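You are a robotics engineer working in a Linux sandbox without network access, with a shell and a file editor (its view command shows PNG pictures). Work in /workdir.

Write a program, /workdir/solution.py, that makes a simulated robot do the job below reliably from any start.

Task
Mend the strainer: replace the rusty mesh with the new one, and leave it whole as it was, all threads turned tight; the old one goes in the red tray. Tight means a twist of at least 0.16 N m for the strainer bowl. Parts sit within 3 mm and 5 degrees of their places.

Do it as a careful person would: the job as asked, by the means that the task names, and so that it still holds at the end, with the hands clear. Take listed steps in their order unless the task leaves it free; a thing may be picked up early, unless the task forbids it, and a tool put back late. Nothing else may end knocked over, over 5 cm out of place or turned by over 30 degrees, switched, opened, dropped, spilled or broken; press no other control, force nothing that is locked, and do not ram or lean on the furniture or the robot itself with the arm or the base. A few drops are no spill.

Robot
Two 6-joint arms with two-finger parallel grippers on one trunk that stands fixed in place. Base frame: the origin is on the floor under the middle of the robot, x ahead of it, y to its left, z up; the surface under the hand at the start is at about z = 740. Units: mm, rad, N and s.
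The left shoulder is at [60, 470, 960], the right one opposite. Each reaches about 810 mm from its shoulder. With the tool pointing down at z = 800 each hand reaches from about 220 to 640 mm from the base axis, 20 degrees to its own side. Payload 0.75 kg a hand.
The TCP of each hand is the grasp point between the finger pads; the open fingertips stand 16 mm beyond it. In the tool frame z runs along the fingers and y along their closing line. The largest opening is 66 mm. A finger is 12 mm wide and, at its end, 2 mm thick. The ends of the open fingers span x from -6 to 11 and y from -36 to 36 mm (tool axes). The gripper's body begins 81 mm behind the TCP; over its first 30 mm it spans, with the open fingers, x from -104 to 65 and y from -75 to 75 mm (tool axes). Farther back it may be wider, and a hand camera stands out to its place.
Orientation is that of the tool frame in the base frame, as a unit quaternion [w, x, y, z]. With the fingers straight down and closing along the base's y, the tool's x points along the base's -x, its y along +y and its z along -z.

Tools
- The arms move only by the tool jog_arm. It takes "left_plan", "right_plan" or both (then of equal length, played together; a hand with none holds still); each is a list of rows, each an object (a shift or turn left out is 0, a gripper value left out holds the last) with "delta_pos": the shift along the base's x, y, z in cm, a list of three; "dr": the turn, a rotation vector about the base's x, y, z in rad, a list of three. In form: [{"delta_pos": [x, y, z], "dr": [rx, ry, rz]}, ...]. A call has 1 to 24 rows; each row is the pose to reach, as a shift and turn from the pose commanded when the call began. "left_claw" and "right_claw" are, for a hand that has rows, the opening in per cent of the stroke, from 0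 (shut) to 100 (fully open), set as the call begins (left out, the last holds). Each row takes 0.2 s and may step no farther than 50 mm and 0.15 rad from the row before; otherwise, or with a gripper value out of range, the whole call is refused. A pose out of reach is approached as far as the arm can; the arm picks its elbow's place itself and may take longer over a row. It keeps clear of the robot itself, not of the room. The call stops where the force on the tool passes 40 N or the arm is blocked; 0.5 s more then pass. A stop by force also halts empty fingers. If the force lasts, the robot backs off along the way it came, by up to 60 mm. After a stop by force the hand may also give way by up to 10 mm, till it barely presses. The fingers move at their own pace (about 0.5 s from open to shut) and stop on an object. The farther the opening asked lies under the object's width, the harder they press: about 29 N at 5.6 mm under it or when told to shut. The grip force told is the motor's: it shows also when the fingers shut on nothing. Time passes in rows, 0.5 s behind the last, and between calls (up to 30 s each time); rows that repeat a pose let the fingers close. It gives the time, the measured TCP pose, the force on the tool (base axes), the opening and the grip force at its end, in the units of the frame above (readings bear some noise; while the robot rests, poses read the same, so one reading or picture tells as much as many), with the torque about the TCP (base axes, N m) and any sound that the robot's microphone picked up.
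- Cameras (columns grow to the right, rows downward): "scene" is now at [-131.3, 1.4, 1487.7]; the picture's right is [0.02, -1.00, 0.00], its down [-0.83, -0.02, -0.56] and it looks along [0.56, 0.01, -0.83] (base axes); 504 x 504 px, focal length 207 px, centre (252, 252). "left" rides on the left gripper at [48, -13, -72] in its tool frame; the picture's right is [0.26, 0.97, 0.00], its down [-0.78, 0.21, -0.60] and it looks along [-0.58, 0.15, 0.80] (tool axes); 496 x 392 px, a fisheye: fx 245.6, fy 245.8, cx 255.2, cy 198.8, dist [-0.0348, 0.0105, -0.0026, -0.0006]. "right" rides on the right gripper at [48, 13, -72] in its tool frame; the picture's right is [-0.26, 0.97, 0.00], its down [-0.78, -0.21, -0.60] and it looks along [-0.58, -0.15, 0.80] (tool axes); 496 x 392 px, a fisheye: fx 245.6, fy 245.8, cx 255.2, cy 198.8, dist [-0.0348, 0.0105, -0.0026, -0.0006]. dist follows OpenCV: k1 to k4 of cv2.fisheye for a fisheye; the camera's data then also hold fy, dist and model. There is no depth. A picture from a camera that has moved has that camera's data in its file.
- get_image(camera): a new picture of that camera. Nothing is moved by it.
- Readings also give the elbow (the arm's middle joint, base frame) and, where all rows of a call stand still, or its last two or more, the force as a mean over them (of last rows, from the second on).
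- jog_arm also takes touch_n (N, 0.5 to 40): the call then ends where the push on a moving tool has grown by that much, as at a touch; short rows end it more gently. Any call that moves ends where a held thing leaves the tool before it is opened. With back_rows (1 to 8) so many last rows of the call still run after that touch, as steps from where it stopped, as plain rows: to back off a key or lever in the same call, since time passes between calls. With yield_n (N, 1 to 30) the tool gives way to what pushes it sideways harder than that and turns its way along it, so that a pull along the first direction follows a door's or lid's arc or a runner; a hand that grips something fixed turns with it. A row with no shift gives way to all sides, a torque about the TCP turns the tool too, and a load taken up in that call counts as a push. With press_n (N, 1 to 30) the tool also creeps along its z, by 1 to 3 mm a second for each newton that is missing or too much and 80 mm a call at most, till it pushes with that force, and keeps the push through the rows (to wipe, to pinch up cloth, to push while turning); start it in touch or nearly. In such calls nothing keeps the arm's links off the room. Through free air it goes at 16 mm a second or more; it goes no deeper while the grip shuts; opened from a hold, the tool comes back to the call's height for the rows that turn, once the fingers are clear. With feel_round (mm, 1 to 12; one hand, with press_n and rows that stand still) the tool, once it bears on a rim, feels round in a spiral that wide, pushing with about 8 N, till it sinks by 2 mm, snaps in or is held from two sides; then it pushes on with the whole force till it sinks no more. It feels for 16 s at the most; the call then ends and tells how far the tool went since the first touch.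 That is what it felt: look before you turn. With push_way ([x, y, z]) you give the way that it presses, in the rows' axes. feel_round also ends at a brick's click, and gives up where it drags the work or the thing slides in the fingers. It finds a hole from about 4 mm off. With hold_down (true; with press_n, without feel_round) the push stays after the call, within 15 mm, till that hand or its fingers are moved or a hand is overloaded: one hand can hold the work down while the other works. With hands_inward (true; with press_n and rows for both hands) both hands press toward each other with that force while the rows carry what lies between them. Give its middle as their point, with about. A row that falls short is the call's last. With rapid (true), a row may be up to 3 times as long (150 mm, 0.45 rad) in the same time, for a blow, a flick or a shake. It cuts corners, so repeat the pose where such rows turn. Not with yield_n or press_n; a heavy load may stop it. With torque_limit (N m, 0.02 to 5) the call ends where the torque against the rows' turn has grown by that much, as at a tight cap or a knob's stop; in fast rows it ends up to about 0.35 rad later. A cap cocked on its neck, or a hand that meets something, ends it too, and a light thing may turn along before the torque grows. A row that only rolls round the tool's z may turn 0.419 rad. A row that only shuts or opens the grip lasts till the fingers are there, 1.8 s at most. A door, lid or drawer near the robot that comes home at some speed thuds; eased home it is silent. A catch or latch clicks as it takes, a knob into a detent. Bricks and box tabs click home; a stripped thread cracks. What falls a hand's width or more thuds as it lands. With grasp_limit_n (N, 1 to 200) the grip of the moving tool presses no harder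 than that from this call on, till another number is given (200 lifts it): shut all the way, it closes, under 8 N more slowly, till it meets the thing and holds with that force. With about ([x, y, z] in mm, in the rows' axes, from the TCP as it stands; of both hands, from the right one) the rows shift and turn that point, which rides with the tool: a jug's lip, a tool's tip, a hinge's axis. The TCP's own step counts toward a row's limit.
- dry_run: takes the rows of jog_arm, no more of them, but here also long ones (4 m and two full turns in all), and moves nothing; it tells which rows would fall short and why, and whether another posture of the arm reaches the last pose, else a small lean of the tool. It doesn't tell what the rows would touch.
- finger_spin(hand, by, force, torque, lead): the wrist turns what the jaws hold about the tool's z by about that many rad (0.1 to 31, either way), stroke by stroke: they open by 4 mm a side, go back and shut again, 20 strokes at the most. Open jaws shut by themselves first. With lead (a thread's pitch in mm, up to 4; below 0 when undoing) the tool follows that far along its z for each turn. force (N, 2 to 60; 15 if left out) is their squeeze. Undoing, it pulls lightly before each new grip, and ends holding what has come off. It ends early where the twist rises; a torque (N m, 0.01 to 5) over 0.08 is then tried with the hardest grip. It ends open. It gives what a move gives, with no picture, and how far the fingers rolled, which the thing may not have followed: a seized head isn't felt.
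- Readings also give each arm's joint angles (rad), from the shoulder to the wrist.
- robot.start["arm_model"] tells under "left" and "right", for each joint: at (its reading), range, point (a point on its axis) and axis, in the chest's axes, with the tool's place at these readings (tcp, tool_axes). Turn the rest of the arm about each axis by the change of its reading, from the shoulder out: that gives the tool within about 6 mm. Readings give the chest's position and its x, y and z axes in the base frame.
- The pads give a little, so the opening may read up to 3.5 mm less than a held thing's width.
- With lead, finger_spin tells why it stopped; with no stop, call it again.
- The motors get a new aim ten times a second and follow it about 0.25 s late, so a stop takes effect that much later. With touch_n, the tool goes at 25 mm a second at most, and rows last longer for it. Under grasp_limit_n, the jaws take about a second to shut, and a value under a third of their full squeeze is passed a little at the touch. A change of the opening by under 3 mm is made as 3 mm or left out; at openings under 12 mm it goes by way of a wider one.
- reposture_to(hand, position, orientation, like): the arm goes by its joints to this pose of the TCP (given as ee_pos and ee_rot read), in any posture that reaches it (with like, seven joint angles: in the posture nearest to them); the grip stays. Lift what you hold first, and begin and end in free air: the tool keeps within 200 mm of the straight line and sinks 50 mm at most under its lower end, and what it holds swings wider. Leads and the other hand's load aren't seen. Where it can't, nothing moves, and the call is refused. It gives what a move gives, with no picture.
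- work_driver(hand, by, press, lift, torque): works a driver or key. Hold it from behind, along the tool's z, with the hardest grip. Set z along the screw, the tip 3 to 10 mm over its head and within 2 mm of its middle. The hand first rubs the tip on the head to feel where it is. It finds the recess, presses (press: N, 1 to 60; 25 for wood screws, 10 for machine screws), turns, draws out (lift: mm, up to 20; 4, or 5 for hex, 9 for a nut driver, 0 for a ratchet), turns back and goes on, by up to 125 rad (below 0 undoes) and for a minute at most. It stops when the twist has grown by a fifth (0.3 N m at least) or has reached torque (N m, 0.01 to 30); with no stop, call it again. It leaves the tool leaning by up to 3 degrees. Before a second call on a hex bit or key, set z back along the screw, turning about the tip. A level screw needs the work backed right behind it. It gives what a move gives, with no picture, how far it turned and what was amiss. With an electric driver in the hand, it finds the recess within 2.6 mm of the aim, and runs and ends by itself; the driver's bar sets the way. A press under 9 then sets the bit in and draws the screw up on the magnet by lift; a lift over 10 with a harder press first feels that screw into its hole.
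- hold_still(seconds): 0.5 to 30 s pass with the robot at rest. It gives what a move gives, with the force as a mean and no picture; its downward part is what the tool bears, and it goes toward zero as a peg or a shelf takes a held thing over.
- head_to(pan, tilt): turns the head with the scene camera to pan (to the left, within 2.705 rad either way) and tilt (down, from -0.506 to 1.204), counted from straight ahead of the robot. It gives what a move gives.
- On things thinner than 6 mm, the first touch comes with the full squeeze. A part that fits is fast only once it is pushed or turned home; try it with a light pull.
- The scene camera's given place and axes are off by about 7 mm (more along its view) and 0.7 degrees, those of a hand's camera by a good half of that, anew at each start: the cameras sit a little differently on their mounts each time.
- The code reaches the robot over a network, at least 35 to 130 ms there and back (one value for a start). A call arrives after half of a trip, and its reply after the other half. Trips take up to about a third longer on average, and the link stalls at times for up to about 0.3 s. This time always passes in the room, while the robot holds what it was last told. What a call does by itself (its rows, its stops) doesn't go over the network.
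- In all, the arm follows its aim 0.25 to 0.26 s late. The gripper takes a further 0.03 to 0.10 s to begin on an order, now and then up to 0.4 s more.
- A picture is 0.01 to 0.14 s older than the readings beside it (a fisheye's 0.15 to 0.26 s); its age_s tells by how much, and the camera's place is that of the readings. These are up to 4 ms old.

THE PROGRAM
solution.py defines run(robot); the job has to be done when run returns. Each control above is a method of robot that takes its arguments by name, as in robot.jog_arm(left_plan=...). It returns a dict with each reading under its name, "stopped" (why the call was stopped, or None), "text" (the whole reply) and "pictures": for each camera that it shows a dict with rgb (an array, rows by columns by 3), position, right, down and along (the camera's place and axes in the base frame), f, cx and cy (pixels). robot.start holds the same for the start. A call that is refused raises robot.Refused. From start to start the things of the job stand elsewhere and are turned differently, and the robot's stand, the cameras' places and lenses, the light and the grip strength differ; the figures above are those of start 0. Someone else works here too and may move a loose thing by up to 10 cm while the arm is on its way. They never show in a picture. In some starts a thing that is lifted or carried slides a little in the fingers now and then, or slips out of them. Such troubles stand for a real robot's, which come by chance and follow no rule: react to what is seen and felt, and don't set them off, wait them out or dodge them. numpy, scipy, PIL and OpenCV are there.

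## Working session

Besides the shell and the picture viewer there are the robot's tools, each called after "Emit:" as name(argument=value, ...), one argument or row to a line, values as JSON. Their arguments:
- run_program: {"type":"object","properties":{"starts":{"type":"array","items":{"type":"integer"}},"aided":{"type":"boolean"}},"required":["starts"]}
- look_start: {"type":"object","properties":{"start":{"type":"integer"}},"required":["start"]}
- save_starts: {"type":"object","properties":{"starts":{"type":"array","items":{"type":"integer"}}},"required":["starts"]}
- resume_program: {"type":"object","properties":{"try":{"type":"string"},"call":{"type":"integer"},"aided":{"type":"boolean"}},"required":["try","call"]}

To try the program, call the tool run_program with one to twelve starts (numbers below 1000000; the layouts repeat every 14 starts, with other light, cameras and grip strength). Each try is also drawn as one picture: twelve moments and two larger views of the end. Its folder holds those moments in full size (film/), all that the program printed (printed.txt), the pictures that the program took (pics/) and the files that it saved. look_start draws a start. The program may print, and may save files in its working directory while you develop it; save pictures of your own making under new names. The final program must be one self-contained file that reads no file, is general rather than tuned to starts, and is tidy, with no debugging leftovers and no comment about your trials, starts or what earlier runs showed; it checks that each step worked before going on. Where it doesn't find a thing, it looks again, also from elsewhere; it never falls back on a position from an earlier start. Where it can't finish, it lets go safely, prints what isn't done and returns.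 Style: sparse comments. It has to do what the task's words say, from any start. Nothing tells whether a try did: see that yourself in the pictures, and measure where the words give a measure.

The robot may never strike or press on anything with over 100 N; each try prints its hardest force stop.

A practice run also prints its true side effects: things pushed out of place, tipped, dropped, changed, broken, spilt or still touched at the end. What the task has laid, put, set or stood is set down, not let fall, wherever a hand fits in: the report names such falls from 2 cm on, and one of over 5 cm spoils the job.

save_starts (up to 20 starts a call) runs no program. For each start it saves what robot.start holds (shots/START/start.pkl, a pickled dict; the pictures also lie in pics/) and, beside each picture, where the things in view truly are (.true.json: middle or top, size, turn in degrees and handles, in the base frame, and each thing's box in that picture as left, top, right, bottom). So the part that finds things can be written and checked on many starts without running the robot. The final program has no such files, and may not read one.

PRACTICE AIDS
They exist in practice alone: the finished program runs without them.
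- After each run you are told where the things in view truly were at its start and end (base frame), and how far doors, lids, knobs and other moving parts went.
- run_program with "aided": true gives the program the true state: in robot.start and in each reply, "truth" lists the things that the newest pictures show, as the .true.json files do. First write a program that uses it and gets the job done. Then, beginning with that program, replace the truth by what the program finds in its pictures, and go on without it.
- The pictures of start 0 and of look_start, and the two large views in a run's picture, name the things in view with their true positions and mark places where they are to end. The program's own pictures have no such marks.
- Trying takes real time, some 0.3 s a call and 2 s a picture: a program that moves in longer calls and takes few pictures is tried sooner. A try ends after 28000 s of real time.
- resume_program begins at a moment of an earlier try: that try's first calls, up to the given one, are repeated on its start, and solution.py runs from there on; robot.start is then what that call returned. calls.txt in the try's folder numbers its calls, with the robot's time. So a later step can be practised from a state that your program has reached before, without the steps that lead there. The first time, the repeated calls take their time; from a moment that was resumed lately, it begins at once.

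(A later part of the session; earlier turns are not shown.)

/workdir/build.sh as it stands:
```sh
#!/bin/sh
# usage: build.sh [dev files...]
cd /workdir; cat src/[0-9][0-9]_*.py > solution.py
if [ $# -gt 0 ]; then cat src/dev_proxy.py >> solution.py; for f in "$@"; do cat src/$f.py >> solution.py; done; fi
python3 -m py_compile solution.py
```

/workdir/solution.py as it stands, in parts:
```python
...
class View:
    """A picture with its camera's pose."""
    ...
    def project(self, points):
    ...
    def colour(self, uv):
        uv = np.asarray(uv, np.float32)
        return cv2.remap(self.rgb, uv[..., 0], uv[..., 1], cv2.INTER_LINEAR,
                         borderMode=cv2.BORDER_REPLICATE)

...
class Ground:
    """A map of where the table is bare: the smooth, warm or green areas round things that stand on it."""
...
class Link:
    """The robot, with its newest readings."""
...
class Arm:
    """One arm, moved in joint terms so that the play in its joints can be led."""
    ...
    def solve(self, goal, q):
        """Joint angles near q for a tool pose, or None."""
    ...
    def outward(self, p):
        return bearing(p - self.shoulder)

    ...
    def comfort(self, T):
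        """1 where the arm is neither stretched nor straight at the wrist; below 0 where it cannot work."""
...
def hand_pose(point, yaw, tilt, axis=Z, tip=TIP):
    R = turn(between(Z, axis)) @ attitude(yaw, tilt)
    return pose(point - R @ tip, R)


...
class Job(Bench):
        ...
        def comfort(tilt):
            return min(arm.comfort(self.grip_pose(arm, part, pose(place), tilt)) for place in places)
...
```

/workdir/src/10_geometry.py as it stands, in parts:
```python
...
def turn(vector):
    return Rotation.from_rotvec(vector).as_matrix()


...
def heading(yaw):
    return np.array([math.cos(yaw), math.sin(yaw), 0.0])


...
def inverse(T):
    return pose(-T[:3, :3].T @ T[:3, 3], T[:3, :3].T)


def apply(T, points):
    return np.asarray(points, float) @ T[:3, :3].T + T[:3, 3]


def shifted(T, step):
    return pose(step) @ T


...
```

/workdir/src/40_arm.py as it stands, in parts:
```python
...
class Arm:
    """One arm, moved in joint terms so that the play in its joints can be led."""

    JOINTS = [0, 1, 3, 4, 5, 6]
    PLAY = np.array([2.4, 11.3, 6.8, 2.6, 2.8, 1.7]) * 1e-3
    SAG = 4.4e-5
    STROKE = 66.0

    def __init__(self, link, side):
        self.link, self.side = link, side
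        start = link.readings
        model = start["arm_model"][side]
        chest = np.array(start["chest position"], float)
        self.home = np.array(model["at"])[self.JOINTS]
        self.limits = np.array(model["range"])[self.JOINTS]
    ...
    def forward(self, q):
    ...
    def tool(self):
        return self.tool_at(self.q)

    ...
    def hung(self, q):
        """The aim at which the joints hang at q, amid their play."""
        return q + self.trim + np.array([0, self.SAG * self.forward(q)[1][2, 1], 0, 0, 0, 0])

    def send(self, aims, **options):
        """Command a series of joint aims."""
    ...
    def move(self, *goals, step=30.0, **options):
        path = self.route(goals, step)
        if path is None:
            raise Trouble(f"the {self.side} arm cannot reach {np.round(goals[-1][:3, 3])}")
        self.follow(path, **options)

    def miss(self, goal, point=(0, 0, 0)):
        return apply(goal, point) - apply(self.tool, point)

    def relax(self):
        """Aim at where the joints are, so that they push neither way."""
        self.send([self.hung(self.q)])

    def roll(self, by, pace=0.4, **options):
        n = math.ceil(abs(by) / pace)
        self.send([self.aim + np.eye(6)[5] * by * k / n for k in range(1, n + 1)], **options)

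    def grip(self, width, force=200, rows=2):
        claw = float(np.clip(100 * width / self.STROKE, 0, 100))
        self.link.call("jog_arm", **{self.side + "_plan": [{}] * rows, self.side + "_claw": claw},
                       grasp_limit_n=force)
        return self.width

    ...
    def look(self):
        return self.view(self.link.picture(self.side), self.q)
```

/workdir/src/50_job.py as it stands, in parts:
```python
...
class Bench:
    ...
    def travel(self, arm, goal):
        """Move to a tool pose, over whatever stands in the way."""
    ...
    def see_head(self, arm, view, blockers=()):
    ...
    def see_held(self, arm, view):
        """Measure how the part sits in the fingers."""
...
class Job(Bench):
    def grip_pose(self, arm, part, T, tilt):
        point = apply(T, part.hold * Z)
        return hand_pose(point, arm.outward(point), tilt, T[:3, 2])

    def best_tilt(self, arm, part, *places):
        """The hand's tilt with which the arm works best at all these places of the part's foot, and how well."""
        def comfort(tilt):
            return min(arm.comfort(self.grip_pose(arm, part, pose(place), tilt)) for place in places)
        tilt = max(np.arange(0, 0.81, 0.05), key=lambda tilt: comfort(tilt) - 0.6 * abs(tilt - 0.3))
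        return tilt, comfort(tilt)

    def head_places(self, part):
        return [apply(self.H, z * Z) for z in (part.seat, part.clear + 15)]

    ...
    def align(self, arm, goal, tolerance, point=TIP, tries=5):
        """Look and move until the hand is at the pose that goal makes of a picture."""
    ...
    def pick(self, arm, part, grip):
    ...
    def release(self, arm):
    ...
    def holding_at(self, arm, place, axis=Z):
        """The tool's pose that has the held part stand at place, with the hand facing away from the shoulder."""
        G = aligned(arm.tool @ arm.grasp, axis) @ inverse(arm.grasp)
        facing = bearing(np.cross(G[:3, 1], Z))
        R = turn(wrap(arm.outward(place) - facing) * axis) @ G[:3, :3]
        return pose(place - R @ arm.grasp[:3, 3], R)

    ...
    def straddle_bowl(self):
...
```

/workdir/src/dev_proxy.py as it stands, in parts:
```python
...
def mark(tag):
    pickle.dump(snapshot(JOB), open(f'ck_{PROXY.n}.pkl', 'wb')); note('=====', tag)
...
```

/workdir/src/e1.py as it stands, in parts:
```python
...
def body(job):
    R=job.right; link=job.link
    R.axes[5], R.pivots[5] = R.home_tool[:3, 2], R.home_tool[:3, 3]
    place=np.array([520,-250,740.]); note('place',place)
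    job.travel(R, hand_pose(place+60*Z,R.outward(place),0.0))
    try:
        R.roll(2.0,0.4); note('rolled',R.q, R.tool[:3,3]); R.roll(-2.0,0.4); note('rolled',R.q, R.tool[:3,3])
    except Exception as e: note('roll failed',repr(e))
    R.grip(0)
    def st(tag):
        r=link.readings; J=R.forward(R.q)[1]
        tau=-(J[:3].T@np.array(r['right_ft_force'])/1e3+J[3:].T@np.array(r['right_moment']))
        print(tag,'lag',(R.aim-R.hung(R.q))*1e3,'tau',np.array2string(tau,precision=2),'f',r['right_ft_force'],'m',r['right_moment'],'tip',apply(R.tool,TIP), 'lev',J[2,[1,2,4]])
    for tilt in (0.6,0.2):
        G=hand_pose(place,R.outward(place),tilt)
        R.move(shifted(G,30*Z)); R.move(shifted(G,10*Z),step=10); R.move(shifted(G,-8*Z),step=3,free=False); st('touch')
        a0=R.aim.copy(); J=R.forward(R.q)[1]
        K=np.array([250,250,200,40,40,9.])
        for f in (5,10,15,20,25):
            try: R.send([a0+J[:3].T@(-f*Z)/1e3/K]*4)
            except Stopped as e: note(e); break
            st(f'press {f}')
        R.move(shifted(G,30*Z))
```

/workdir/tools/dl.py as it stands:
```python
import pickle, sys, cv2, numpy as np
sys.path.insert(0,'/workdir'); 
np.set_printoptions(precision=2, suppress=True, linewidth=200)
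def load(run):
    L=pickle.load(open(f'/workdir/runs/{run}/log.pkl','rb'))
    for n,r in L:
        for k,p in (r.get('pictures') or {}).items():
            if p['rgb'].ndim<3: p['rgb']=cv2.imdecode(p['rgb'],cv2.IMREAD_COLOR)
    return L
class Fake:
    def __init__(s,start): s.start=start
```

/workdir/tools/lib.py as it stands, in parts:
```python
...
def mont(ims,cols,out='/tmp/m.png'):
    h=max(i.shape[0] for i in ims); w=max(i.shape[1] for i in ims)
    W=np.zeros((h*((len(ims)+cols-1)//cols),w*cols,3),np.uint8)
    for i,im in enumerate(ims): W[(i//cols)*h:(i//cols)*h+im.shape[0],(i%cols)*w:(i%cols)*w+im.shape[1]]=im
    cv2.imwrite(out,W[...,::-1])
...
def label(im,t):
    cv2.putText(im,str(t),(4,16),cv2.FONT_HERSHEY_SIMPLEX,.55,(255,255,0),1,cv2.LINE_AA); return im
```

```bash
cd /workdir && python3 - <<'EOF'
import sys; sys.path.insert(0,'/workdir/tools')
from dl import *
from solution import *
L=load('013_start5'); A=Arm(Link(Fake(L[0][1])),'right')
for t in (0,.2,.4,.6,.8,1.0):
    p=np.array([520,-250,750.]); G=hand_pose(p,A.outward(p),t); print(t,A.comfort(G),A.solve(G,A.q))
EOF
sed -i 's/for tilt in (0.6,0.2)/for tilt in (0.35,0.1)/' src/e1.py; sed -i '/^    try:$/,/roll failed/d' src/e1.py; ./build.sh e1
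```

```text
0 1.0 [ 0.4  0.8  1.3  0.   1.  -0. ]
0.2 1.0 [ 0.4  0.7  1.6  0.   0.7 -0. ]
0.4 0.8107848869073945 [ 0.4  0.6  1.8  0.   0.4 -0. ]
0.6 -0.5439221304578683 [ 0.4  0.6  1.9  0.   0.  -0. ]
0.8 0.7324433799289064 [ 0.4  0.6  2.1 -0.  -0.3  0. ]
1.0 1.0 [ 0.4  0.7  2.1 -0.  -0.7 -0. ]
```

Emit:
resume_program(
  try="013_start5",
  call=146,
  aided=true,
)

```text
start 5: the program ran to its end; ended at 298 s after 20 calls; force stops 1, the hardest at 48 N; side effects: none; picture: runs/016_start5/film.png
truly, at the start (base frame, mm): strainer head middle [359.0, -150.0, 799.0], turned -45.0 degrees; new mesh middle [373.0, 214.0, 774.0], turned 71.0 degrees; strainer cover middle [359.0, -150.0, 856.0], turned -45.0 degrees; scrap top [403.0, -370.0, 744.0], turned -100.0 degrees; red tray middle [403.0, -370.0, 755.0], turned -100.0 degrees; strainer board middle [462.0, 190.0, 744.0], turned -80.0 degrees
truly, at the end (base frame, mm): strainer head middle [359.0, -150.0, 799.0], turned -45.0 degrees; new mesh middle [373.0, 214.0, 774.0], turned 71.0 degrees; mesh keeper middle [547.0, -73.0, 748.0], turned -53.0 degrees; strainer bowl middle [301.0, 24.0, 786.0], turned 172.0 degrees; strainer cover middle [424.0, 0.0, 798.0], turned -40.0 degrees; rusty mesh middle [360.0, -150.0, 824.0], turned -45.0 degrees; scrap top [403.0, -370.0, 744.0], turned -100.0 degrees; red tray middle [403.0, -370.0, 755.0], turned -100.0 degrees; leaflet middle [755.0, -126.0, 873.0], turned -90.0 degrees; strainer board middle [462.0, 190.0, 744.0], turned -80.0 degrees; purple towel middle [611.0, 468.0, 768.0], its own corners [[577.0, 507.0, 775.0], [549.0, 437.0, 803.0], [700.0, 412.0, 786.0], [702.0, 532.0, 757.0]], 19% lying open; green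 linen box middle [610.0, 470.0, 775.0], turned -90.0 degrees; teal t-shirt middle [790.0, -563.0, 770.0], its own corners (two of the hem, then the upper outer ends) [[736.0, -579.0, 741.0], [748.0, -517.0, 741.0], [772.0, -467.0, 741.0], [835.0, -581.0, 741.0]], the middle of its top edge [778.0, -512.0, 773.0], 21% lying open
8.3, -7.8, 21.6] m [-0.27, 0.42, 0.02] tip [ 520.2 -248.   740.5] lev [-508.8 -278.3  -69.1]
press 5 lag [-5.5 40.7 -1.2  1.4 -8.  -2.5] tau [-0.02  9.51 -0.03  0.1  -1.71  0.08] f [-15.7, -7.8, 26.1] m [-0.18, 0.18, 0.06] tip [ 520.2 -248.1  740.5] lev [-508.8 -278.4  -69.4]
press 10 lag [-4.  50.3  8.6 -6.4 -5.2  5.1] tau [ 0.46 10.79  3.16  0.11 -0.34  0.06] f [-7.3, -4.7, 25.6] m [-0.27, 0.42, 0.05] tip [ 520.2 -248.2  740.5] lev [-508.7 -278.2  -68.7]
press 15 lag [-4.2 60.8 13.9 -5.9  6.8  4.3] tau [ 0.11 13.8   5.36 -0.13  0.49 -0.07] f [-6.2, -3.2, 30.5] m [-0.08, 0.31, -0.04] tip [ 520.2 -248.2  740.4] lev [-508.7 -278.3  -69.1]
press 20 lag [-4.9 70.6 22.9 -1.6 11.5 -0.5] tau [-0.46 16.2   7.45 -0.17  1.2  -0.  ] f [-4.2, -1.1, 34.2] m [-0.11, 0.33, 0.02] tip [ 520.2 -248.2  740.5] lev [-508.7 -278.2  -68.7]
press 25 lag [-4.5 79.7 33.3 -3.6 13.9  1.2] tau [-0.65 17.17  6.77 -0.03  0.89  0.12] f [-8.6, -3.0, 37.2] m [-0.07, -0.11, 0.09] tip [ 520.2 -248.3  740.5] lev [-508.7 -278.   -67.9]
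touch lag [  2.5  23.3   9.1   4.9 -20.3  -1.9] tau [-0.27  5.98 -1.85 -0.06 -3.46 -0.  ] f [-15.5, -7.1, 19.3] m [-0.2, 0.4, 0.01] tip [ 520.1 -250.4  738.4] lev [-511.7 -260.7  -19.5]
press 5 lag [  3.4  34.4  13.2   1.8 -14.    0.6] tau [ 0.35 11.09  3.86  0.01 -1.23 -0.01] f [-4.5, -3.0, 25.1] m [-0.3, 0.6, 0.01] tip [ 520.2 -250.4  738.3] lev [-511.7 -260.9  -20. ]
press 10 lag [ 3.4 45.7 17.3  1.6 -8.3  0.4] tau [ 0.18 13.22  5.8   0.02 -0.53  0.08] f [-1.8, -1.5, 28.0] m [-0.31, 0.57, 0.1] tip [ 520.2 -250.5  738.3] lev [-511.7 -261.1  -20.3]
press 15 lag [  3.5  53.8  28.4   0.  -12.3   1. ] tau [ 0.37 12.46  1.95  0.14 -2.63  0.06] f [-13.9, -7.8, 30.8] m [-0.1, 0.04, 0.06] tip [ 520.2 -250.5  738.3] lev [-511.7 -260.8  -19.6]
press 20 lag [ 2.7 64.4 33.7  2.6 -7.3 -1.9] tau [ 0.33 17.38  7.88  0.02 -0.41  0.07] f [-1.8, -1.8, 36.2] m [-0.32, 0.58, 0.09] tip [ 520.3 -250.5  738.2] lev [-511.8 -260.9  -19.9]
[165 296s] !! {'stopped': 'stopped in row 2 (right hand): the force on the tool passed its limit at 48 N (the readings are from after the stop); the commanded pose is now the measured one', 'stopped in row 2 (right hand)': 'the force on the tool passed its limit at 48 N (the readings are from after the stop); the commanded pose is now the measured one'}
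[165 296s] the right arm was stopped: stopped in row 2 (right hand): the force on the tool passed its limit at 48 N (the readings are from after the stop); the commanded pose is now the measured one
```

```bash
cd /workdir && cat > src/e2.py <<'EOF'
RESUME=('013_start5',146)
K=np.array([230,230,230,150,150,9.])
def true(name):
    t=PROXY.truth; c=lambda n:[np.array(v['centre']) for k,v in t.items() if n in k][0]
    return c(name)-c('head')+[0,0,59], [v['tilt'] for k,v in t.items() if name in k][0], c('head')[:2]
def rel(job,part,tag=''):
    R=job.right; v=R.look(); P=job.see_held(R,v); H=job.see_head(R,v,[(part.shape,P)]); r=inverse(H)@P; O=turn(-R.outward(H[:3,3])*Z)@H[:3,:3]
    print('   REL',tag,O@r[:3,3],'tilt',(O@r[:3,2])[:2]*57.3,'true',*true(part.name.split()[-1]),'grasp',R.grasp[:3,3],R.grasp[:3,2]*57.3)
def hover(job,part,height,tol,off=(0,0)):
    R=job.right
    def goal(view=None):
        if view is not None:
            P=job.see_held(R,view); job.see_head(R,view,[(part.shape,P)])
        return job.holding_at(R,apply(job.H,height*Z)+turn(R.outward(job.H[:3,3])*Z)@np.r_[off,0],job.H[:3,2])
    R.move(goal(),step=12)
    return job.align(R,goal,tol,R.grasp[:3,3])
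def body(job):
    global note
    R=job.right; link=job.link; R.axes[5], R.pivots[5] = R.home_tool[:3, 2], R.home_tool[:3, 3]
    loud=note
    note=lambda *a: None if a[0] in ('head','held') else loud(*a)
    part=job.keeper
    tilt=job.best_tilt(R,part,part.T[:3,3],*job.head_places(part))[0]; note('tilt',tilt)
    job.pick(R,part,lambda T: job.grip_pose(R,part,T,tilt))
    job.travel(R,job.holding_at(R,apply(job.H,(part.clear+15)*Z)))
    hover(job,part,part.clear+10,1.5)
    for off in ((0,0),(0,0),(1.5,0),(-1.5,0),(0,1.5),(0,-2.5)):
        print('=== off',off)
        G=hover(job,part,part.entry+5,0.6,off)
        for d in (4,8,12,16):
            R.move(shifted(G,-d*Z),step=3,free=False); note('down',d,R.miss(shifted(G,-d*Z),R.grasp[:3,3]))
            lag=-R.miss(shifted(G,-d*Z))[2]
            if lag>2.5: break
        rel(job,part,'contact')
        a0=R.aim.copy(); J=R.forward(R.q)[1]
        if apply(inverse(job.H),part.T[:3,3])[2]<117:
            for f in (4,8,12,16):
                R.send([a0+J[:3].T@(-f*Z)/1e3/K]*3); note('press',f,R.tool[:3,3],link.readings['right_ft_force']); rel(job,part)
                if link.readings.get('heard'): break
        link.readings.pop('heard',None)
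        G=R.tool
        for d in (8,16,24):
            R.move(shifted(G,d*Z),step=4,free=False); note('up',d,R.miss(shifted(G,d*Z)))
        rel(job,part,'up')
EOF
./build.sh e2
```

```text
(no output)
```

Emit:
resume_program(
  try="013_start5",
  call=146,
  aided=true,
)

```text
start 5: the program ran to its end; ended at 415 s after 128 calls; force stops 0; side effects: wf keeper is still touched; picture: runs/017_start5/film.png
truly, at the start (base frame, mm): strainer head middle [359.0, -150.0, 799.0], turned -45.0 degrees; new mesh middle [373.0, 214.0, 774.0], turned 71.0 degrees; strainer cover middle [359.0, -150.0, 856.0], turned -45.0 degrees; scrap top [403.0, -370.0, 744.0], turned -100.0 degrees; red tray middle [403.0, -370.0, 755.0], turned -100.0 degrees; strainer board middle [462.0, 190.0, 744.0], turned -80.0 degrees
truly, at the end (base frame, mm): strainer head middle [343.0, -168.0, 799.0], turned -48.0 degrees; new mesh middle [373.0, 214.0, 774.0], turned 71.0 degrees; mesh keeper middle [342.0, -166.0, 890.0], turned -64.0 degrees; strainer bowl middle [301.0, 24.0, 786.0], turned 172.0 degrees; strainer cover middle [424.0, 0.0, 798.0], turned -40.0 degrees; rusty mesh middle [343.0, -168.0, 824.0], turned -47.0 degrees; scrap top [403.0, -370.0, 744.0], turned -100.0 degrees; red tray middle [403.0, -370.0, 755.0], turned -100.0 degrees; strainer board middle [462.0, 190.0, 744.0], turned -80.0 degrees; purple towel middle [611.0, 468.0, 768.0], its own corners [[577.0, 507.0, 775.0], [549.0, 437.0, 803.0], [700.0, 412.0, 786.0], [702.0, 532.0, 757.0]], 19% lying open; green linen box middle [610.0, 470.0, 775.0], turned -90.0 degrees; leaflet middle [755.0, -126.0, 873.0], turned -90.0 degrees
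 4 [ 351.8 -167.5  875.2] (0.8 0.6 12)
   REL  [  1.    0.3 111.4] tilt [-0.8  0.6] true [  0.   1. 120.] 1 [ 350. -160.] grasp [ 8.3 -0.1 22.7] [-33.2  -1.  -46.7]
[229 357s] press 8 [ 351.7 -167.5  875.1] (-0.9 2.6 15.8)
   REL  [  0.9   0.6 111.3] tilt [-0.6  0.5] true [  0.   1. 120.] 1 [ 350. -160.] grasp [ 8.3 -0.1 22.7] [-33.2  -1.1 -46.7]
[231 359s] press 12 [ 351.9 -167.7  875. ] (-1.8 0.8 21.2)
   REL  [  0.8   0.5 111.4] tilt [-0.5  0.3] true [  0.   1. 120.] 1 [ 350. -160.] grasp [ 8.4 -0.  22.6] [-33.3  -1.1 -46.6]
[233 360s] !! {'heard': 'snap'}
[233 360s] press 16 [ 351.9 -168.   874.2] (1.4 2.2 21.6)
   REL  [  0.5   0.2 110.4] tilt [-0.5  0.1] true [  0.   0. 119.] 1 [ 350. -160.] grasp [ 8.3 -0.1 22.5] [-33.3  -1.3 -46.6]
[235 363s] up 8 [0.4 0.1 7.6]
[236 365s] up 16 [ 3.1  3.  13.6]
[237 367s] !! {'heard': 'pop'}
[237 367s] up 24 [-0.6 -0.3  0.7]
   REL up [ 11.6   1.  132.9] tilt [ 1.3 -0.2] true [  7.   8. 141.] 2 [ 343. -168.] grasp [ 9.   0.1 22.8] [-34.6  -1.8 -45.7]
=== off (0, 1.5)
[240 370s] align [-0.7 -0.1 -1. ] 0.243
[242 372s] align [ 0.9 -0.3  0.6] 0.787
[244 374s] align [1.3 0.  1.9] 0.478
[246 376s] align [-0.7  0.2 -1.8] 0.226
[248 378s] align [-0.7  0.4  1.4] 0.347
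[250 380s] align [-0.7 -0.5 -0.7] 0.476
[251 383s] down 4 [0.5 0.7 0.7]
[252 385s] down 8 [-0.4  0.5 -2.2]
[253 387s] down 12 [-2.4 -0.8 -4.4]
   REL contact [  1.8   0.2 116.6] tilt [6.6 1. ] true [  1.   1. 125.] 8 [ 343. -168.] grasp [ 9.9 -0.1 22.1] [-40.5  -1.2 -40.5]
[255 389s] press 4 [ 343.5 -175.1  875.8] (-1.5 0.8 6.9)
   REL  [  0.8  -0.1 111.8] tilt [3.8 1.2] true [  0.   0. 120.] 4 [ 343. -168.] grasp [ 9.7 -0.1 22. ] [-38.   -0.7 -42.9]
[257 391s] up 8 [ 0.1  0.8 -0.1]
[258 393s] up 16 [ 1.1 -0.6 -1.5]
[259 395s] up 24 [-0.1 -0.4 -1.1]
   REL up [  0.9   1.1 136.6] tilt [2.  1.1] true [ -1.   1. 145.] 3 [ 343. -168.] grasp [ 9.3 -0.1 22.3] [-36.8  -0.8 -43.9]
=== off (0, -2.5)
[262 398s] align [0.3 1.4 0.9] 0.127
[264 400s] align [0.3 0.6 0.7] 0.414
[266 402s] align [0.3 0.3 0.6] 0.199
[267 404s] down 4 [-0.2 -0.5 -1.1]
[268 406s] down 8 [ 0.5 -1.1 -1.9]
[269 408s] down 12 [ 0.5 -2.8 -4.4]
   REL contact [  2.2  -1.1 117.2] tilt [ 3.  -0.4] true [  1.   0. 126.] 4 [ 343. -168.] grasp [ 9.6 -0.1 22.2] [-39.2  -1.1 -41.8]
[271 411s] up 8 [ 1.  -1.6 -2.8]
[272 413s] up 16 [ 0.5 -1.4 -1.7]
[273 415s] up 24 [-0.3 -1.1 -1.7]
   REL up [  1.9   2.  141.5] tilt [ 3.5 -0.2] true [ -1.   2. 150.] 5 [ 343. -168.] grasp [ 9.5 -0.2 22.3] [-39.6  -1.  -41.4]
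```

```bash
cd /workdir && grep -v align runs/017_start5/printed.txt | head -90 | cut -c1-190
```

```text
[146 262s] tilt 0.3
[149 264s] keeper [553.5 -81.5 736.5] [ 0.1 -0.3 57.3] 0.862 0.862
[151 266s] keeper [553.8 -81.7 736.1] [ 0.1 -0.3 57.3] 0.838 0.838
[153 268s] keeper [553.5 -82.1 736.3] [ 0.5  0.4 57.3] 0.836 0.836
[155 270s] keeper [553.1 -81.9 736.7] [ 0.4  0.4 57.3] 0.837 0.837
[157 272s] keeper [553.3 -81.8 736.6] [ 0.4  0.4 57.3] 0.808 0.808
[159 274s] gripped 16.9
=== off (0, 0)
[168 285s] down 4 [-0.7 -0.3  0.6]
[169 287s] down 8 [-1.5 -0.4 -2.3]
[170 288s] down 12 [-1.9 -0.7 -5.9]
   REL contact [  1.8  -0.6 118.5] tilt [ 3.3 -0.3] true [  2.   0. 127.] 2 [ 359. -150.] grasp [ 5.4 -0.  22.5] [-21.7  -1.2 -53. ]
[172 290s] up 8 [-1.3 -1.1 -0.1]
[173 292s] up 16 [-2.6 -1.8 -0.1]
[174 294s] up 24 [-0.   0.6  2.8]
   REL up [  0.7  -1.2 139.1] tilt [ 4.2 -0.5] true [  2.   0. 148.] 3 [ 359. -150.] grasp [ 5.5  0.1 22.5] [-22.   -1.6 -52.9]
=== off (0, 0)
[188 307s] down 4 [ 1.  -0.4  0.3]
[189 309s] down 8 [0.6 0.1 0.2]
[190 310s] down 12 [0.5 0.1 0.3]
[191 312s] down 16 [ 0.2  0.1 -3.4]
   REL contact [  0.6   0.2 111.5] tilt [0.7 0.9] true [  0.   0. 120.] 2 [ 359. -150.] grasp [ 5.4 -0.1 22.8] [-22.7  -1.  -52.6]
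[193 313s] press 4 [ 363.1 -156.8  874.1] (-0.5 -1.7 15.1)
   REL  [  0.3   0.2 111.3] tilt [0.6 0.9] true [  0.   0. 120.] 2 [ 359. -150.] grasp [ 5.5 -0.1 22.7] [-22.9  -1.  -52.5]
[195 315s] press 8 [ 363.1 -156.9  873.9] (-0.1 -1.2 18.3)
   REL  [  0.5   0.1 111.1] tilt [0.8 1.4] true [  0.   0. 120.] 2 [ 359. -150.] grasp [ 5.5 -0.1 22.7] [-23.   -0.7 -52.5]
[197 317s] !! {'heard': 'snap'}
[197 317s] press 12 [ 363.  -157.2  873.2] (-6 -7 19.4)
   REL  [ -0.3   0.1 110.5] tilt [1.2 1.3] true [  0.   0. 119.] 1 [ 359. -150.] grasp [ 5.7 -0.1 22.5] [-23.2  -0.8 -52.4]
[199 319s] up 8 [1.9 1.6 6.8]
[200 321s] up 16 [ 3.6  2.9 13.8]
[201 323s] !! {'heard': 'pop'}
[201 323s] up 24 [1.8 0.6 0.8]
   REL up [  8.3   0.2 130.9] tilt [11.4  1.7] true [  6.   8. 141.] 12 [ 350. -160.] grasp [ 7.8 -0.3 23.4] [-32.   -0.1 -47.5]
=== off (1.5, 0)
[207 330s] down 4 [ 1.4 -0.2  1.6]
[208 332s] down 8 [0.9 1.  0.7]
[209 333s] down 12 [0.5 0.6 0.3]
[210 335s] down 16 [ 0.   0.3 -3.2]
   REL contact [  1.5   0.1 111.3] tilt [0.3 0.7] true [  0.   1. 119.] 1 [ 350. -160.] grasp [ 8.3 -0.1 22.8] [-32.8  -1.  -47. ]
[212 337s] press 4 [ 352.8 -167.3  875. ] (-6.8 -5.2 19.1)
   REL  [  1.5  -0.  111. ] tilt [0.4 0.8] true [  0.   1. 120.] 1 [ 350. -160.] grasp [ 8.3 -0.1 22.7] [-33.   -0.8 -46.8]
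[214 339s] up 8 [-0.1 -0.7  0.5]
[215 340s] up 16 [-0.3 -0.2  0.5]
[216 342s] up 24 [-0.4  0.4  0.6]
   REL up [  1.2  -0.8 134.2] tilt [0.1 1. ] true [  1.   0. 143.] 1 [ 350. -160.] grasp [ 8.3 -0.1 22.6] [-32.8  -0.9 -47. ]
=== off (-1.5, 0)
[222 348s] down 4 [ 0.5 -0.3  1. ]
[223 350s] down 8 [-1.1 -1.4 -1.5]
[224 352s] down 12 [-1.1 -0.8  0.2]
[225 354s] down 16 [-1.5 -1.5 -3.6]
   REL contact [  1.    0.4 111.6] tilt [-0.5  0.4] true [  0.   1. 120.] 1 [ 350. -160.] grasp [ 8.3 -0.1 22.7] [-33.1  -1.  -46.8]
[227 356s] press 4 [ 351.8 -167.5  875.2] (0.8 0.6 12)
   REL  [  1.    0.3 111.4] tilt [-0.8  0.6] true [  0.   1. 120.] 1 [ 350. -160.] grasp [ 8.3 -0.1 22.7] [-33.2  -1.  -46.7]
[229 357s] press 8 [ 351.7 -167.5  875.1] (-0.9 2.6 15.8)
   REL  [  0.9   0.6 111.3] tilt [-0.6  0.5] true [  0.   1. 120.] 1 [ 350. -160.] grasp [ 8.3 -0.1 22.7] [-33.2  -1.1 -46.7]
[231 359s] press 12 [ 351.9 -167.7  875. ] (-1.8 0.8 21.2)
   REL  [  0.8   0.5 111.4] tilt [-0.5  0.3] true [  0.   1. 120.] 1 [ 350. -160.] grasp [ 8.4 -0.  22.6] [-33.3  -1.1 -46.6]
[233 360s] !! {'heard': 'snap'}
[233 360s] press 16 [ 351.9 -168.   874.2] (1.4 2.2 21.6)
   REL  [  0.5   0.2 110.4] tilt [-0.5  0.1] true [  0.   0. 119.] 1 [ 350. -160.] grasp [ 8.3 -0.1 22.5] [-33.3  -1.3 -46.6]
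[235 363s] up 8 [0.4 0.1 7.6]
[236 365s] up 16 [ 3.1  3.  13.6]
[237 367s] !! {'heard': 'pop'}
[237 367s] up 24 [-0.6 -0.3  0.7]
   REL up [ 11.6   1.  132.9] tilt [ 1.3 -0.2] true [  7.   8. 141.] 2 [ 343. -168.] grasp [ 9.   0.1 22.8] [-34.6  -1.8 -45.7]
=== off (0, 1.5)
[251 383s] down 4 [0.5 0.7 0.7]
[252 385s] down 8 [-0.4  0.5 -2.2]
[253 387s] down 12 [-2.4 -0.8 -4.4]
   REL contact [  1.8   0.2 116.6] tilt [6.6 1. ] true [  1.   1. 125.] 8 [ 343. -168.] grasp [ 9.9 -0.1 22.1] [-40.5  -1.2 -40.5]
[255 389s] press 4 [ 343.5 -175.1  875.8] (-1.5 0.8 6.9)
   REL  [  0.8  -0.1 111.8] tilt [3.8 1.2] true [  0.   0. 120.] 4 [ 343. -168.] grasp [ 9.7 -0.1 22. ] [-38.   -0.7 -42.9]
[257 391s] up 8 [ 0.1  0.8 -0.1]
[258 393s] up 16 [ 1.1 -0.6 -1.5]
[259 395s] up 24 [-0.1 -0.4 -1.1]
   REL up [  0.9   1.1 136.6] tilt [2.  1.1] true [ -1.   1. 145.] 3 [ 343. -168.] grasp [ 9.3 -0.1 22.3] [-36.8  -0.8 -43.9]
=== off (0, -2.5)
[267 404s] down 4 [-0.2 -0.5 -1.1]
[268 406s] down 8 [ 0.5 -1.1 -1.9]
[269 408s] down 12 [ 0.5 -2.8 -4.4]
   REL contact [  2.2  -1.1 117.2] tilt [ 3.  -0.4] true [  1.   0. 126.] 4 [ 343. -168.] grasp [ 9.6 -0.1 22.2] [-39.2  -1.1 -41.8]
[271 411s] up 8 [ 1.  -1.6 -2.8]
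[272 413s] up 16 [ 0.5 -1.4 -1.7]
[273 415s] up 24 [-0.3 -1.1 -1.7]
   REL up [  1.9   2.  141.5] tilt [ 3.5 -0.2] true [ -1.   2. 150.] 5 [ 343. -168.] grasp [ 9.5 -0.2 22.3] [-39.6  -1.  -41.4]
```

```bash
cd /workdir; cat tools/t5.py; ls shots/3 shots/3/pics; python3 - <<'EOF'
import json,glob
for s in range(14):
    t=json.load(open(glob.glob(f'/workdir/shots/{s}/pics/*scene.true.json')[0]))
    if s==0: print(t if isinstance(t,list) else t.keys())
    t=t if isinstance(t,list) else t['things']
    print(s,[(x['name'][:12],[int(v) for v in x.get('centre',x.get('top'))[:2]],int(x.get('yaw',0))) for x in t if x['name'] not in('scrap','strainer cover')])
EOF
```

```text
import sys; sys.path.insert(0,'/workdir/tools')
from dl import *
from lib import mont,label
import json,glob,time
from solution import *
ims=[]
for d in sorted(glob.glob('shots/*'),key=lambda s:int(s[6:])):
    st=pickle.load(open(d+'/start.pkl','rb')); T={}
    for c in ('left','right','scene'):
        for t in json.load(open(f'{d}/pics/000_{c}.true.json'))['things']: T[t['name']]=t
    v=View(st['pictures']['scene']); out=d[6:].rjust(5); things=[head([cover()]),tray()]
    for th,n in zip(things,('strainer head','red tray')): th.T=pose([*T[n]['centre'][:2],740])
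    g=Ground(v,things); im=v.colour(v.project(g.points)).astype(np.uint8); im[g.bare==0]//=3; im[g.top==0,2]=120
    ims.append(label(np.ascontiguousarray(im[::-1,::-1]),d[6:]))
mont(ims,5)
shots/3:
pics
start.pkl

shots/3/pics:
000_left.json
000_left.png
000_left.true.json
000_right.json
000_right.png
000_right.true.json
000_scene.json
000_scene.png
000_scene.true.json
dict_keys(['time_s', 'things'])
0 [('strainer hea', [438, -96], -75), ('new mesh', [422, 277], 112), ('strainer boa', [460, 268], -100), ('red tray', [426, -339], -69)]
1 [('strainer hea', [497, -147], -165), ('new mesh', [519, 122], 180), ('red tray', [419, -397], -71), ('strainer boa', [500, 189], -89)]
2 [('strainer hea', [384, -101], -143), ('new mesh', [358, 218], 162), ('red tray', [376, -346], -76), ('strainer boa', [466, 267], -88)]
3 [('strainer hea', [392, -11], -121), ('new mesh', [288, 210], -82), ('strainer boa', [438, 260], -82), ('red tray', [351, -342], -57)]
4 [('strainer hea', [382, -98], -92), ('new mesh', [252, 197], 95), ('red tray', [266, -345], -82), ('strainer boa', [291, 231], -72), ('teal t-shirt', [690, -513], 0), ('banded pack ', [278, -786], 179), ('banded pack ', [278, -786], -178), ('leaflet', [648, 69], -109), ('banded pack ', [277, -786], -178)]
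5 [('strainer hea', [359, -150], -45), ('new mesh', [373, 214], 71), ('red tray', [403, -370], -100), ('strainer boa', [462, 190], -80)]
6 [('strainer hea', [438, -94], -123), ('new mesh', [432, 219], -54), ('red tray', [307, -320], -92), ('strainer boa', [479, 244], -88), ('leaflet', [750, 11], -93)]
7 [('strainer hea', [493, -66], -149), ('new mesh', [424, 264], -14), ('strainer boa', [476, 253], -75), ('red tray', [384, -363], -111)]
8 [('strainer hea', [377, -51], -38), ('new mesh', [412, 267], 146), ('red tray', [385, -307], -100), ('strainer boa', [439, 258], -69)]
9 [('strainer hea', [443, -48], -118), ('new mesh', [411, 213], 141), ('red tray', [453, -400], -103), ('strainer boa', [524, 196], -91)]
10 [('strainer hea', [370, -13], -114), ('new mesh', [373, 277], 6), ('red tray', [419, -372], -61), ('strainer boa', [396, 234], -101)]
11 [('strainer hea', [391, -60], -116), ('new mesh', [356, 167], 12), ('strainer boa', [346, 236], -82), ('red tray', [290, -352], -94), ('leaflet', [687, -45], -76)]
12 [('strainer hea', [305, -24], -96), ('new mesh', [263, 169], 140), ('strainer boa', [363, 238], -88), ('leaflet', [650, 7], -84), ('red tray', [317, -357], -52)]
13 [('strainer hea', [499, -131], -59), ('new mesh', [403, 60], -58), ('red tray', [468, -418], -59), ('strainer boa', [457, 138], -92)]
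```

```bash
cd /workdir && cat > tools/t5.py <<'EOF'
import sys; sys.path.insert(0,'/workdir/tools')
from dl import *
from lib import mont,label
import json,glob,time
from solution import *
ims=[]
for s in range(14):
    d=f'shots/{s}'
    st=pickle.load(open(d+'/start.pkl','rb')); T={}
    for c in ('left','right','scene'):
        for t in json.load(open(f'{d}/pics/000_{c}.true.json'))['things']: T[t['name']]=t
    v=View(st['pictures']['scene'])
    dr=[(np.array([*T[n]['centre'][:2],740]),r) for n,r in (('strainer head',104),('red tray',85))]
    g=Ground(v,dr); im=v.colour(v.project(g.points)).astype(np.uint8); im[g.room==0]//=2; im[g.room>0,1]=np.minimum(im[g.room>0,1].astype(int)+50,255)
    ims.append(label(cv2.resize(np.ascontiguousarray(im[::-1,::-1]),None,fx=1.3,fy=1.3),s))
mont(ims,4)
EOF
python3 tools/t5.py
```

```text
(no output)
```

View /tmp/m.png

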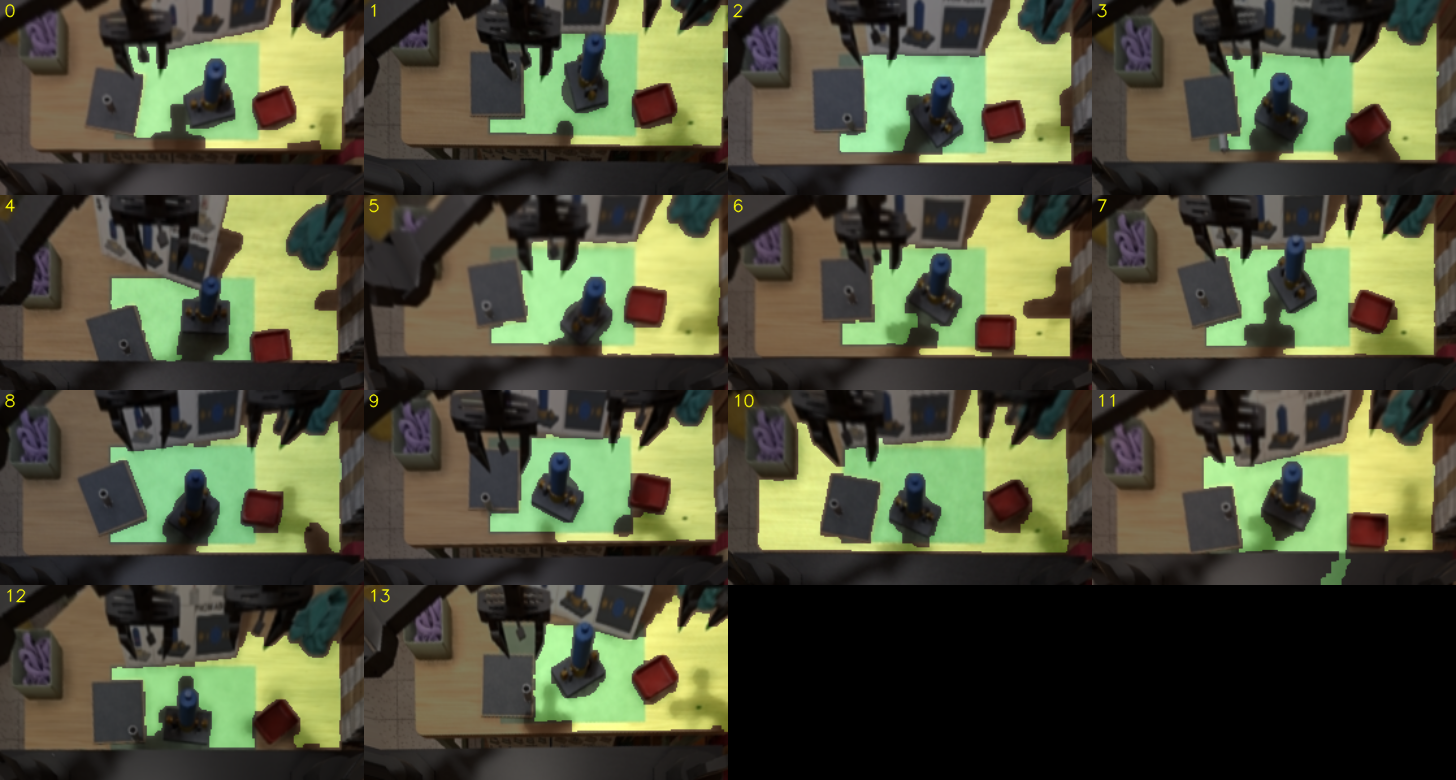

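```bash
cd /workdir && python3 - <<'EOF'
s=open('src/40_arm.py').read()
s=s.replace("""    SAG = 4.4e-5
""","""    STIFFNESS = np.array([230, 230, 230, 150, 150, 9]) * 1e3
    SAG = 4.4e-5
""")
s=s.replace("""    def roll(self, by, pace=0.4, **options):""","""    def push(self, force, extra=(), **options):
        \"\"\"Bear on what the hand touches with this force, and no more to the sides than need be.\"\"\"
        q = self.q
        torque = self.forward(q)[1][:3].T @ force
        aim = self.hung(q) + torque / self.STIFFNESS + self.PLAY * np.clip(torque / 300, -1, 1)
        self.send([aim] * 3, **options)

    def roll(self, by, pace=0.4, **options):""")
open('src/40_arm.py','w').write(s)
EOF
cat > src/e3.py <<'EOF'
RESUME=('013_start5',146)
def true(name):
    t=PROXY.truth; c=lambda n:[v for k,v in t.items() if n in k][0]
    return np.array(c(name)['centre'])-c('head')['centre']+[0,0,59], c(name)['tilt'], c(name)['yaw'], c('head')['centre'][:2], c('head')['yaw']
def rel(job,part,tag=''):
    R=job.right; v=R.look(); P=job.see_held(R,v); H=job.see_head(R,v,[(part.shape,P)]); r=inverse(H)@P; O=turn(-R.outward(H[:3,3])*Z)@H[:3,:3]
    print('   REL',tag,O@r[:3,3],'tilt',(O@r[:3,2])[:2]*57.3,'true',*true(part.name.split()[-1]),'grasp',R.grasp[:3,3],R.grasp[:3,2]*57.3)
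def hover(job,part,height,tol,off=(0,0)):
    R=job.right
    def goal(view=None):
        if view is not None:
            P=job.see_held(R,view); job.see_head(R,view,[(part.shape,P)])
        return job.holding_at(R,apply(job.H,height*Z)+turn(R.outward(job.H[:3,3])*Z)@np.r_[off,0],job.H[:3,2])
    R.move(goal(),step=12)
    return job.align(R,goal,tol,R.grasp[:3,3])
def foot(job): return apply(inverse(job.H),apply(job.right.tool,job.right.grasp[:3,3]))
def fetch(job,part):
    R=job.right
    tilt=job.best_tilt(R,part,part.T[:3,3],*job.head_places(part))[0]; note('tilt',tilt)
    job.pick(R,part,lambda T: job.grip_pose(R,part,T,tilt))
    job.travel(R,job.holding_at(R,apply(job.H,(part.clear+15)*Z)))
    hover(job,part,part.clear+10,1.5)
def body(job):
    global note
    R=job.right; link=job.link; R.axes[5], R.pivots[5] = R.home_tool[:3, 2], R.home_tool[:3, 3]
    loud=note
    note=lambda *a: None if a[0] in ('head','held','keeper','bowl') else loud(*a)
    part=job.keeper; fetch(job,part)
    for k in range(5):
        G=hover(job,part,part.entry+4,0.6)
        R.move(shifted(G,-9*Z),step=3,free=False); note('foot',foot(job))
        for rad in (1.2,2.2):
            if foot(job)[2]<116.5: break
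            J = R.forward(R.q)[1]; M = np.linalg.inv(J[:2, 3:5]); a0 = R.aim
            R.send([a0 + np.r_[0, 0, 0, M @ (rad * heading(a)[:2]), 0] for a in np.arange(1, 9) * math.pi / 4]+[a0]*2); note('dither',rad,foot(job))
        if foot(job)[2]<116.5: break
    R.move(shifted(G,-15*Z),step=3,free=False); rel(job,part)
    for f in (6,10,14,18,22):
        R.push(-f*Z); note('press',f,foot(job),link.readings['right_ft_force'])
        if link.readings.pop('heard',None): break
    rel(job,part); job.release(R); job.stack.append(part); mark('keeper on')
    part=job.bowl; fetch(job,part)
    for off in ((0,0),(2,0),(0,-2),(-2,0),(0,3.5),(0,0)):
        print('== off',off)
        G=hover(job,part,part.entry+5,0.6,off); rel(job,part,'hover')
        R.move(shifted(G,-12*Z),step=3,free=False); note('foot',foot(job)); rel(job,part,'down')
    job.release(R); job.stack.append(part); R.look(); print(true('bowl')); mark('bowl on')
    job.straddle_bowl(); R.relax()
    def st(tag): R.look(); r=link.readings; print(tag,'q6 %.2f lag %.3f'%(R.q[5],R.aim[5]-R.q[5]),'m',r['right_moment'][2],R.tool[:3,3],*true('bowl'))
    for k in range(5):
        R.roll(-2.8-R.q[5]); R.grip(0); st('grip'); mark(f'stroke {k}')
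        try:
            for j in range(5):
                R.roll(1.12,0.3 if k<2 else 0.05,**({} if k<2 else dict(torque_limit=0.15))); st('roll')
        except Stopped as e:
            R.aim=R.q; st('stopped'); break
        R.grip(66)
    for j in range(8):
        R.roll(0.015); st('tighten')
        if link.readings['right_moment'][2]>0.33: break
    R.relax(); R.grip(66); G=shifted(R.tool,60*Z); R.move(G); note('miss',R.miss(G)); st('end'); mark('tight')
EOF
./build.sh e3
```

```text
(no output)
```

Emit:
resume_program(
  try="013_start5",
  call=146,
  aided=true,
)

```text
start 5: the program ran to its end; ended at 492 s after 193 calls; force stops 0; side effects: none; picture: runs/018_start5/film.png
truly, at the start (base frame, mm): strainer head middle [359.0, -150.0, 799.0], turned -45.0 degrees; new mesh middle [373.0, 214.0, 774.0], turned 71.0 degrees; strainer cover middle [359.0, -150.0, 856.0], turned -45.0 degrees; scrap top [403.0, -370.0, 744.0], turned -100.0 degrees; red tray middle [403.0, -370.0, 755.0], turned -100.0 degrees; strainer board middle [462.0, 190.0, 744.0], turned -80.0 degrees
truly, at the end (base frame, mm): strainer head middle [357.0, -156.0, 799.0], turned -49.0 degrees; new mesh middle [373.0, 214.0, 774.0], turned 71.0 degrees; mesh keeper middle [357.0, -155.0, 860.0], turned -51.0 degrees; strainer bowl middle [357.0, -156.0, 845.0], turned 156.0 degrees; strainer cover middle [424.0, 0.0, 798.0], turned -40.0 degrees; rusty mesh middle [358.0, -155.0, 824.0], turned -49.0 degrees; scrap top [403.0, -370.0, 744.0], turned -100.0 degrees; red tray middle [403.0, -370.0, 755.0], turned -100.0 degrees; strainer board middle [462.0, 190.0, 744.0], turned -80.0 degrees; purple towel middle [611.0, 468.0, 768.0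], its own corners [[577.0, 507.0, 775.0], [549.0, 437.0, 803.0], [700.0, 412.0, 786.0], [702.0, 532.0, 757.0]], 19% lying open; green linen box middle [610.0, 470.0, 775.0], turned -90.0 degrees; leaflet middle [755.0, -126.0, 873.0], turned -90.0 degrees
0.55 lag 0.013 m 0.06 [ 362.3 -160.4  850.3] [  0.   1. 108.] 0 -3.0 [358.0, -155.0] -48.0
roll q6 1.66 lag 0.014 m 0.01 [ 362.8 -159.3  849.9] [  0.   0. 108.] 0 -66.0 [358.0, -155.0] -48.0
roll q6 2.79 lag 0.011 m 0.03 [ 363.9 -159.8  850. ] [  0.   0. 107.] 0 -131.0 [358.0, -155.0] -48.0
grip q6 -2.80 lag 0.002 m 0.03 [ 364.9 -160.5  849.9] [  0.   0. 107.] 0 -130.0 [358.0, -155.0] -48.0
[301 429s] ===== stroke 2
roll q6 -1.69 lag 0.015 m 0.03 [ 364.7 -162.   849.7] [  0.   0. 106.] 0 167.0 [358.0, -155.0] -48.0
roll q6 -0.56 lag 0.010 m 0.1 [ 362.8 -162.4  849.6] [  0.   0. 106.] 0 102.0 [358.0, -155.0] -48.0
roll q6 0.56 lag 0.010 m 0.02 [ 361.7 -160.7  849.3] [  0.   0. 106.] 0 38.0 [358.0, -155.0] -48.0
roll q6 1.67 lag 0.012 m 0.01 [ 362.5 -159.1  849.2] [  0.   0. 106.] 0 -25.0 [358.0, -155.0] -48.0
roll q6 2.79 lag 0.013 m 0.09 [ 363.8 -160.2  849. ] [  0.   0. 105.] 0 -89.0 [357.0, -156.0] -49.0
grip q6 -2.79 lag -0.005 m -0.06 [ 364.9 -160.8  849.1] [  0.   0. 105.] 0 -87.0 [357.0, -156.0] -49.0
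[315 466s] ===== stroke 3
roll q6 -1.69 lag 0.008 m 0.0 [ 364.8 -162.6  848.9] [  1.   1. 104.] 0 -151.0 [357.0, -156.0] -49.0
[318 479s] !! {'stopped': 'stopped in row 19 (right hand): the torque grew by the amount asked; the commanded pose is now the measured one', 'stopped in row 19 (right hand)': 'the torque grew by the amount asked; the commanded pose is now the measured one'}
stopped q6 -0.81 lag 0.000 m -0.06 [ 363.1 -163.2  848.3] [  0.   0. 105.] 0 159.0 [357.0, -156.0] -49.0
tighten q6 -0.81 lag 0.015 m 0.0 [ 363.1 -163.2  848.3] [  0.   0. 105.] 0 159.0 [357.0, -156.0] -49.0
tighten q6 -0.81 lag 0.030 m 0.2 [ 363.1 -163.2  848.3] [  0.   0. 105.] 0 159.0 [357.0, -156.0] -49.0
tighten q6 -0.81 lag 0.043 m 0.17 [ 363.  -163.2  848.4] [  0.   0. 105.] 0 159.0 [357.0, -156.0] -49.0
tighten q6 -0.80 lag 0.047 m 0.32 [ 363.  -163.2  848.4] [  0.   0. 105.] 0 159.0 [357.0, -156.0] -49.0
tighten q6 -0.78 lag 0.044 m 0.21 [ 363.  -163.1  848.4] [  0.   0. 105.] 0 158.0 [357.0, -156.0] -49.0
tighten q6 -0.77 lag 0.047 m 0.19 [ 363.  -163.2  848.4] [  0.   0. 105.] 0 157.0 [357.0, -156.0] -49.0
tighten q6 -0.76 lag 0.049 m 0.22 [ 362.9 -163.2  848.4] [  0.   0. 105.] 0 157.0 [357.0, -156.0] -49.0
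tighten q6 -0.74 lag 0.045 m 0.32 [ 362.8 -163.2  848.5] [  0.   0. 105.] 0 156.0 [357.0, -156.0] -49.0
[338 492s] miss [-1.6 -1.3 -6.3]
end q6 -0.75 lag 0.007 m -0.04 [ 362.7 -159.   916.8] [  0.   0. 105.] 0 156.0 [357.0, -156.0] -49.0
[339 492s] ===== tight
```

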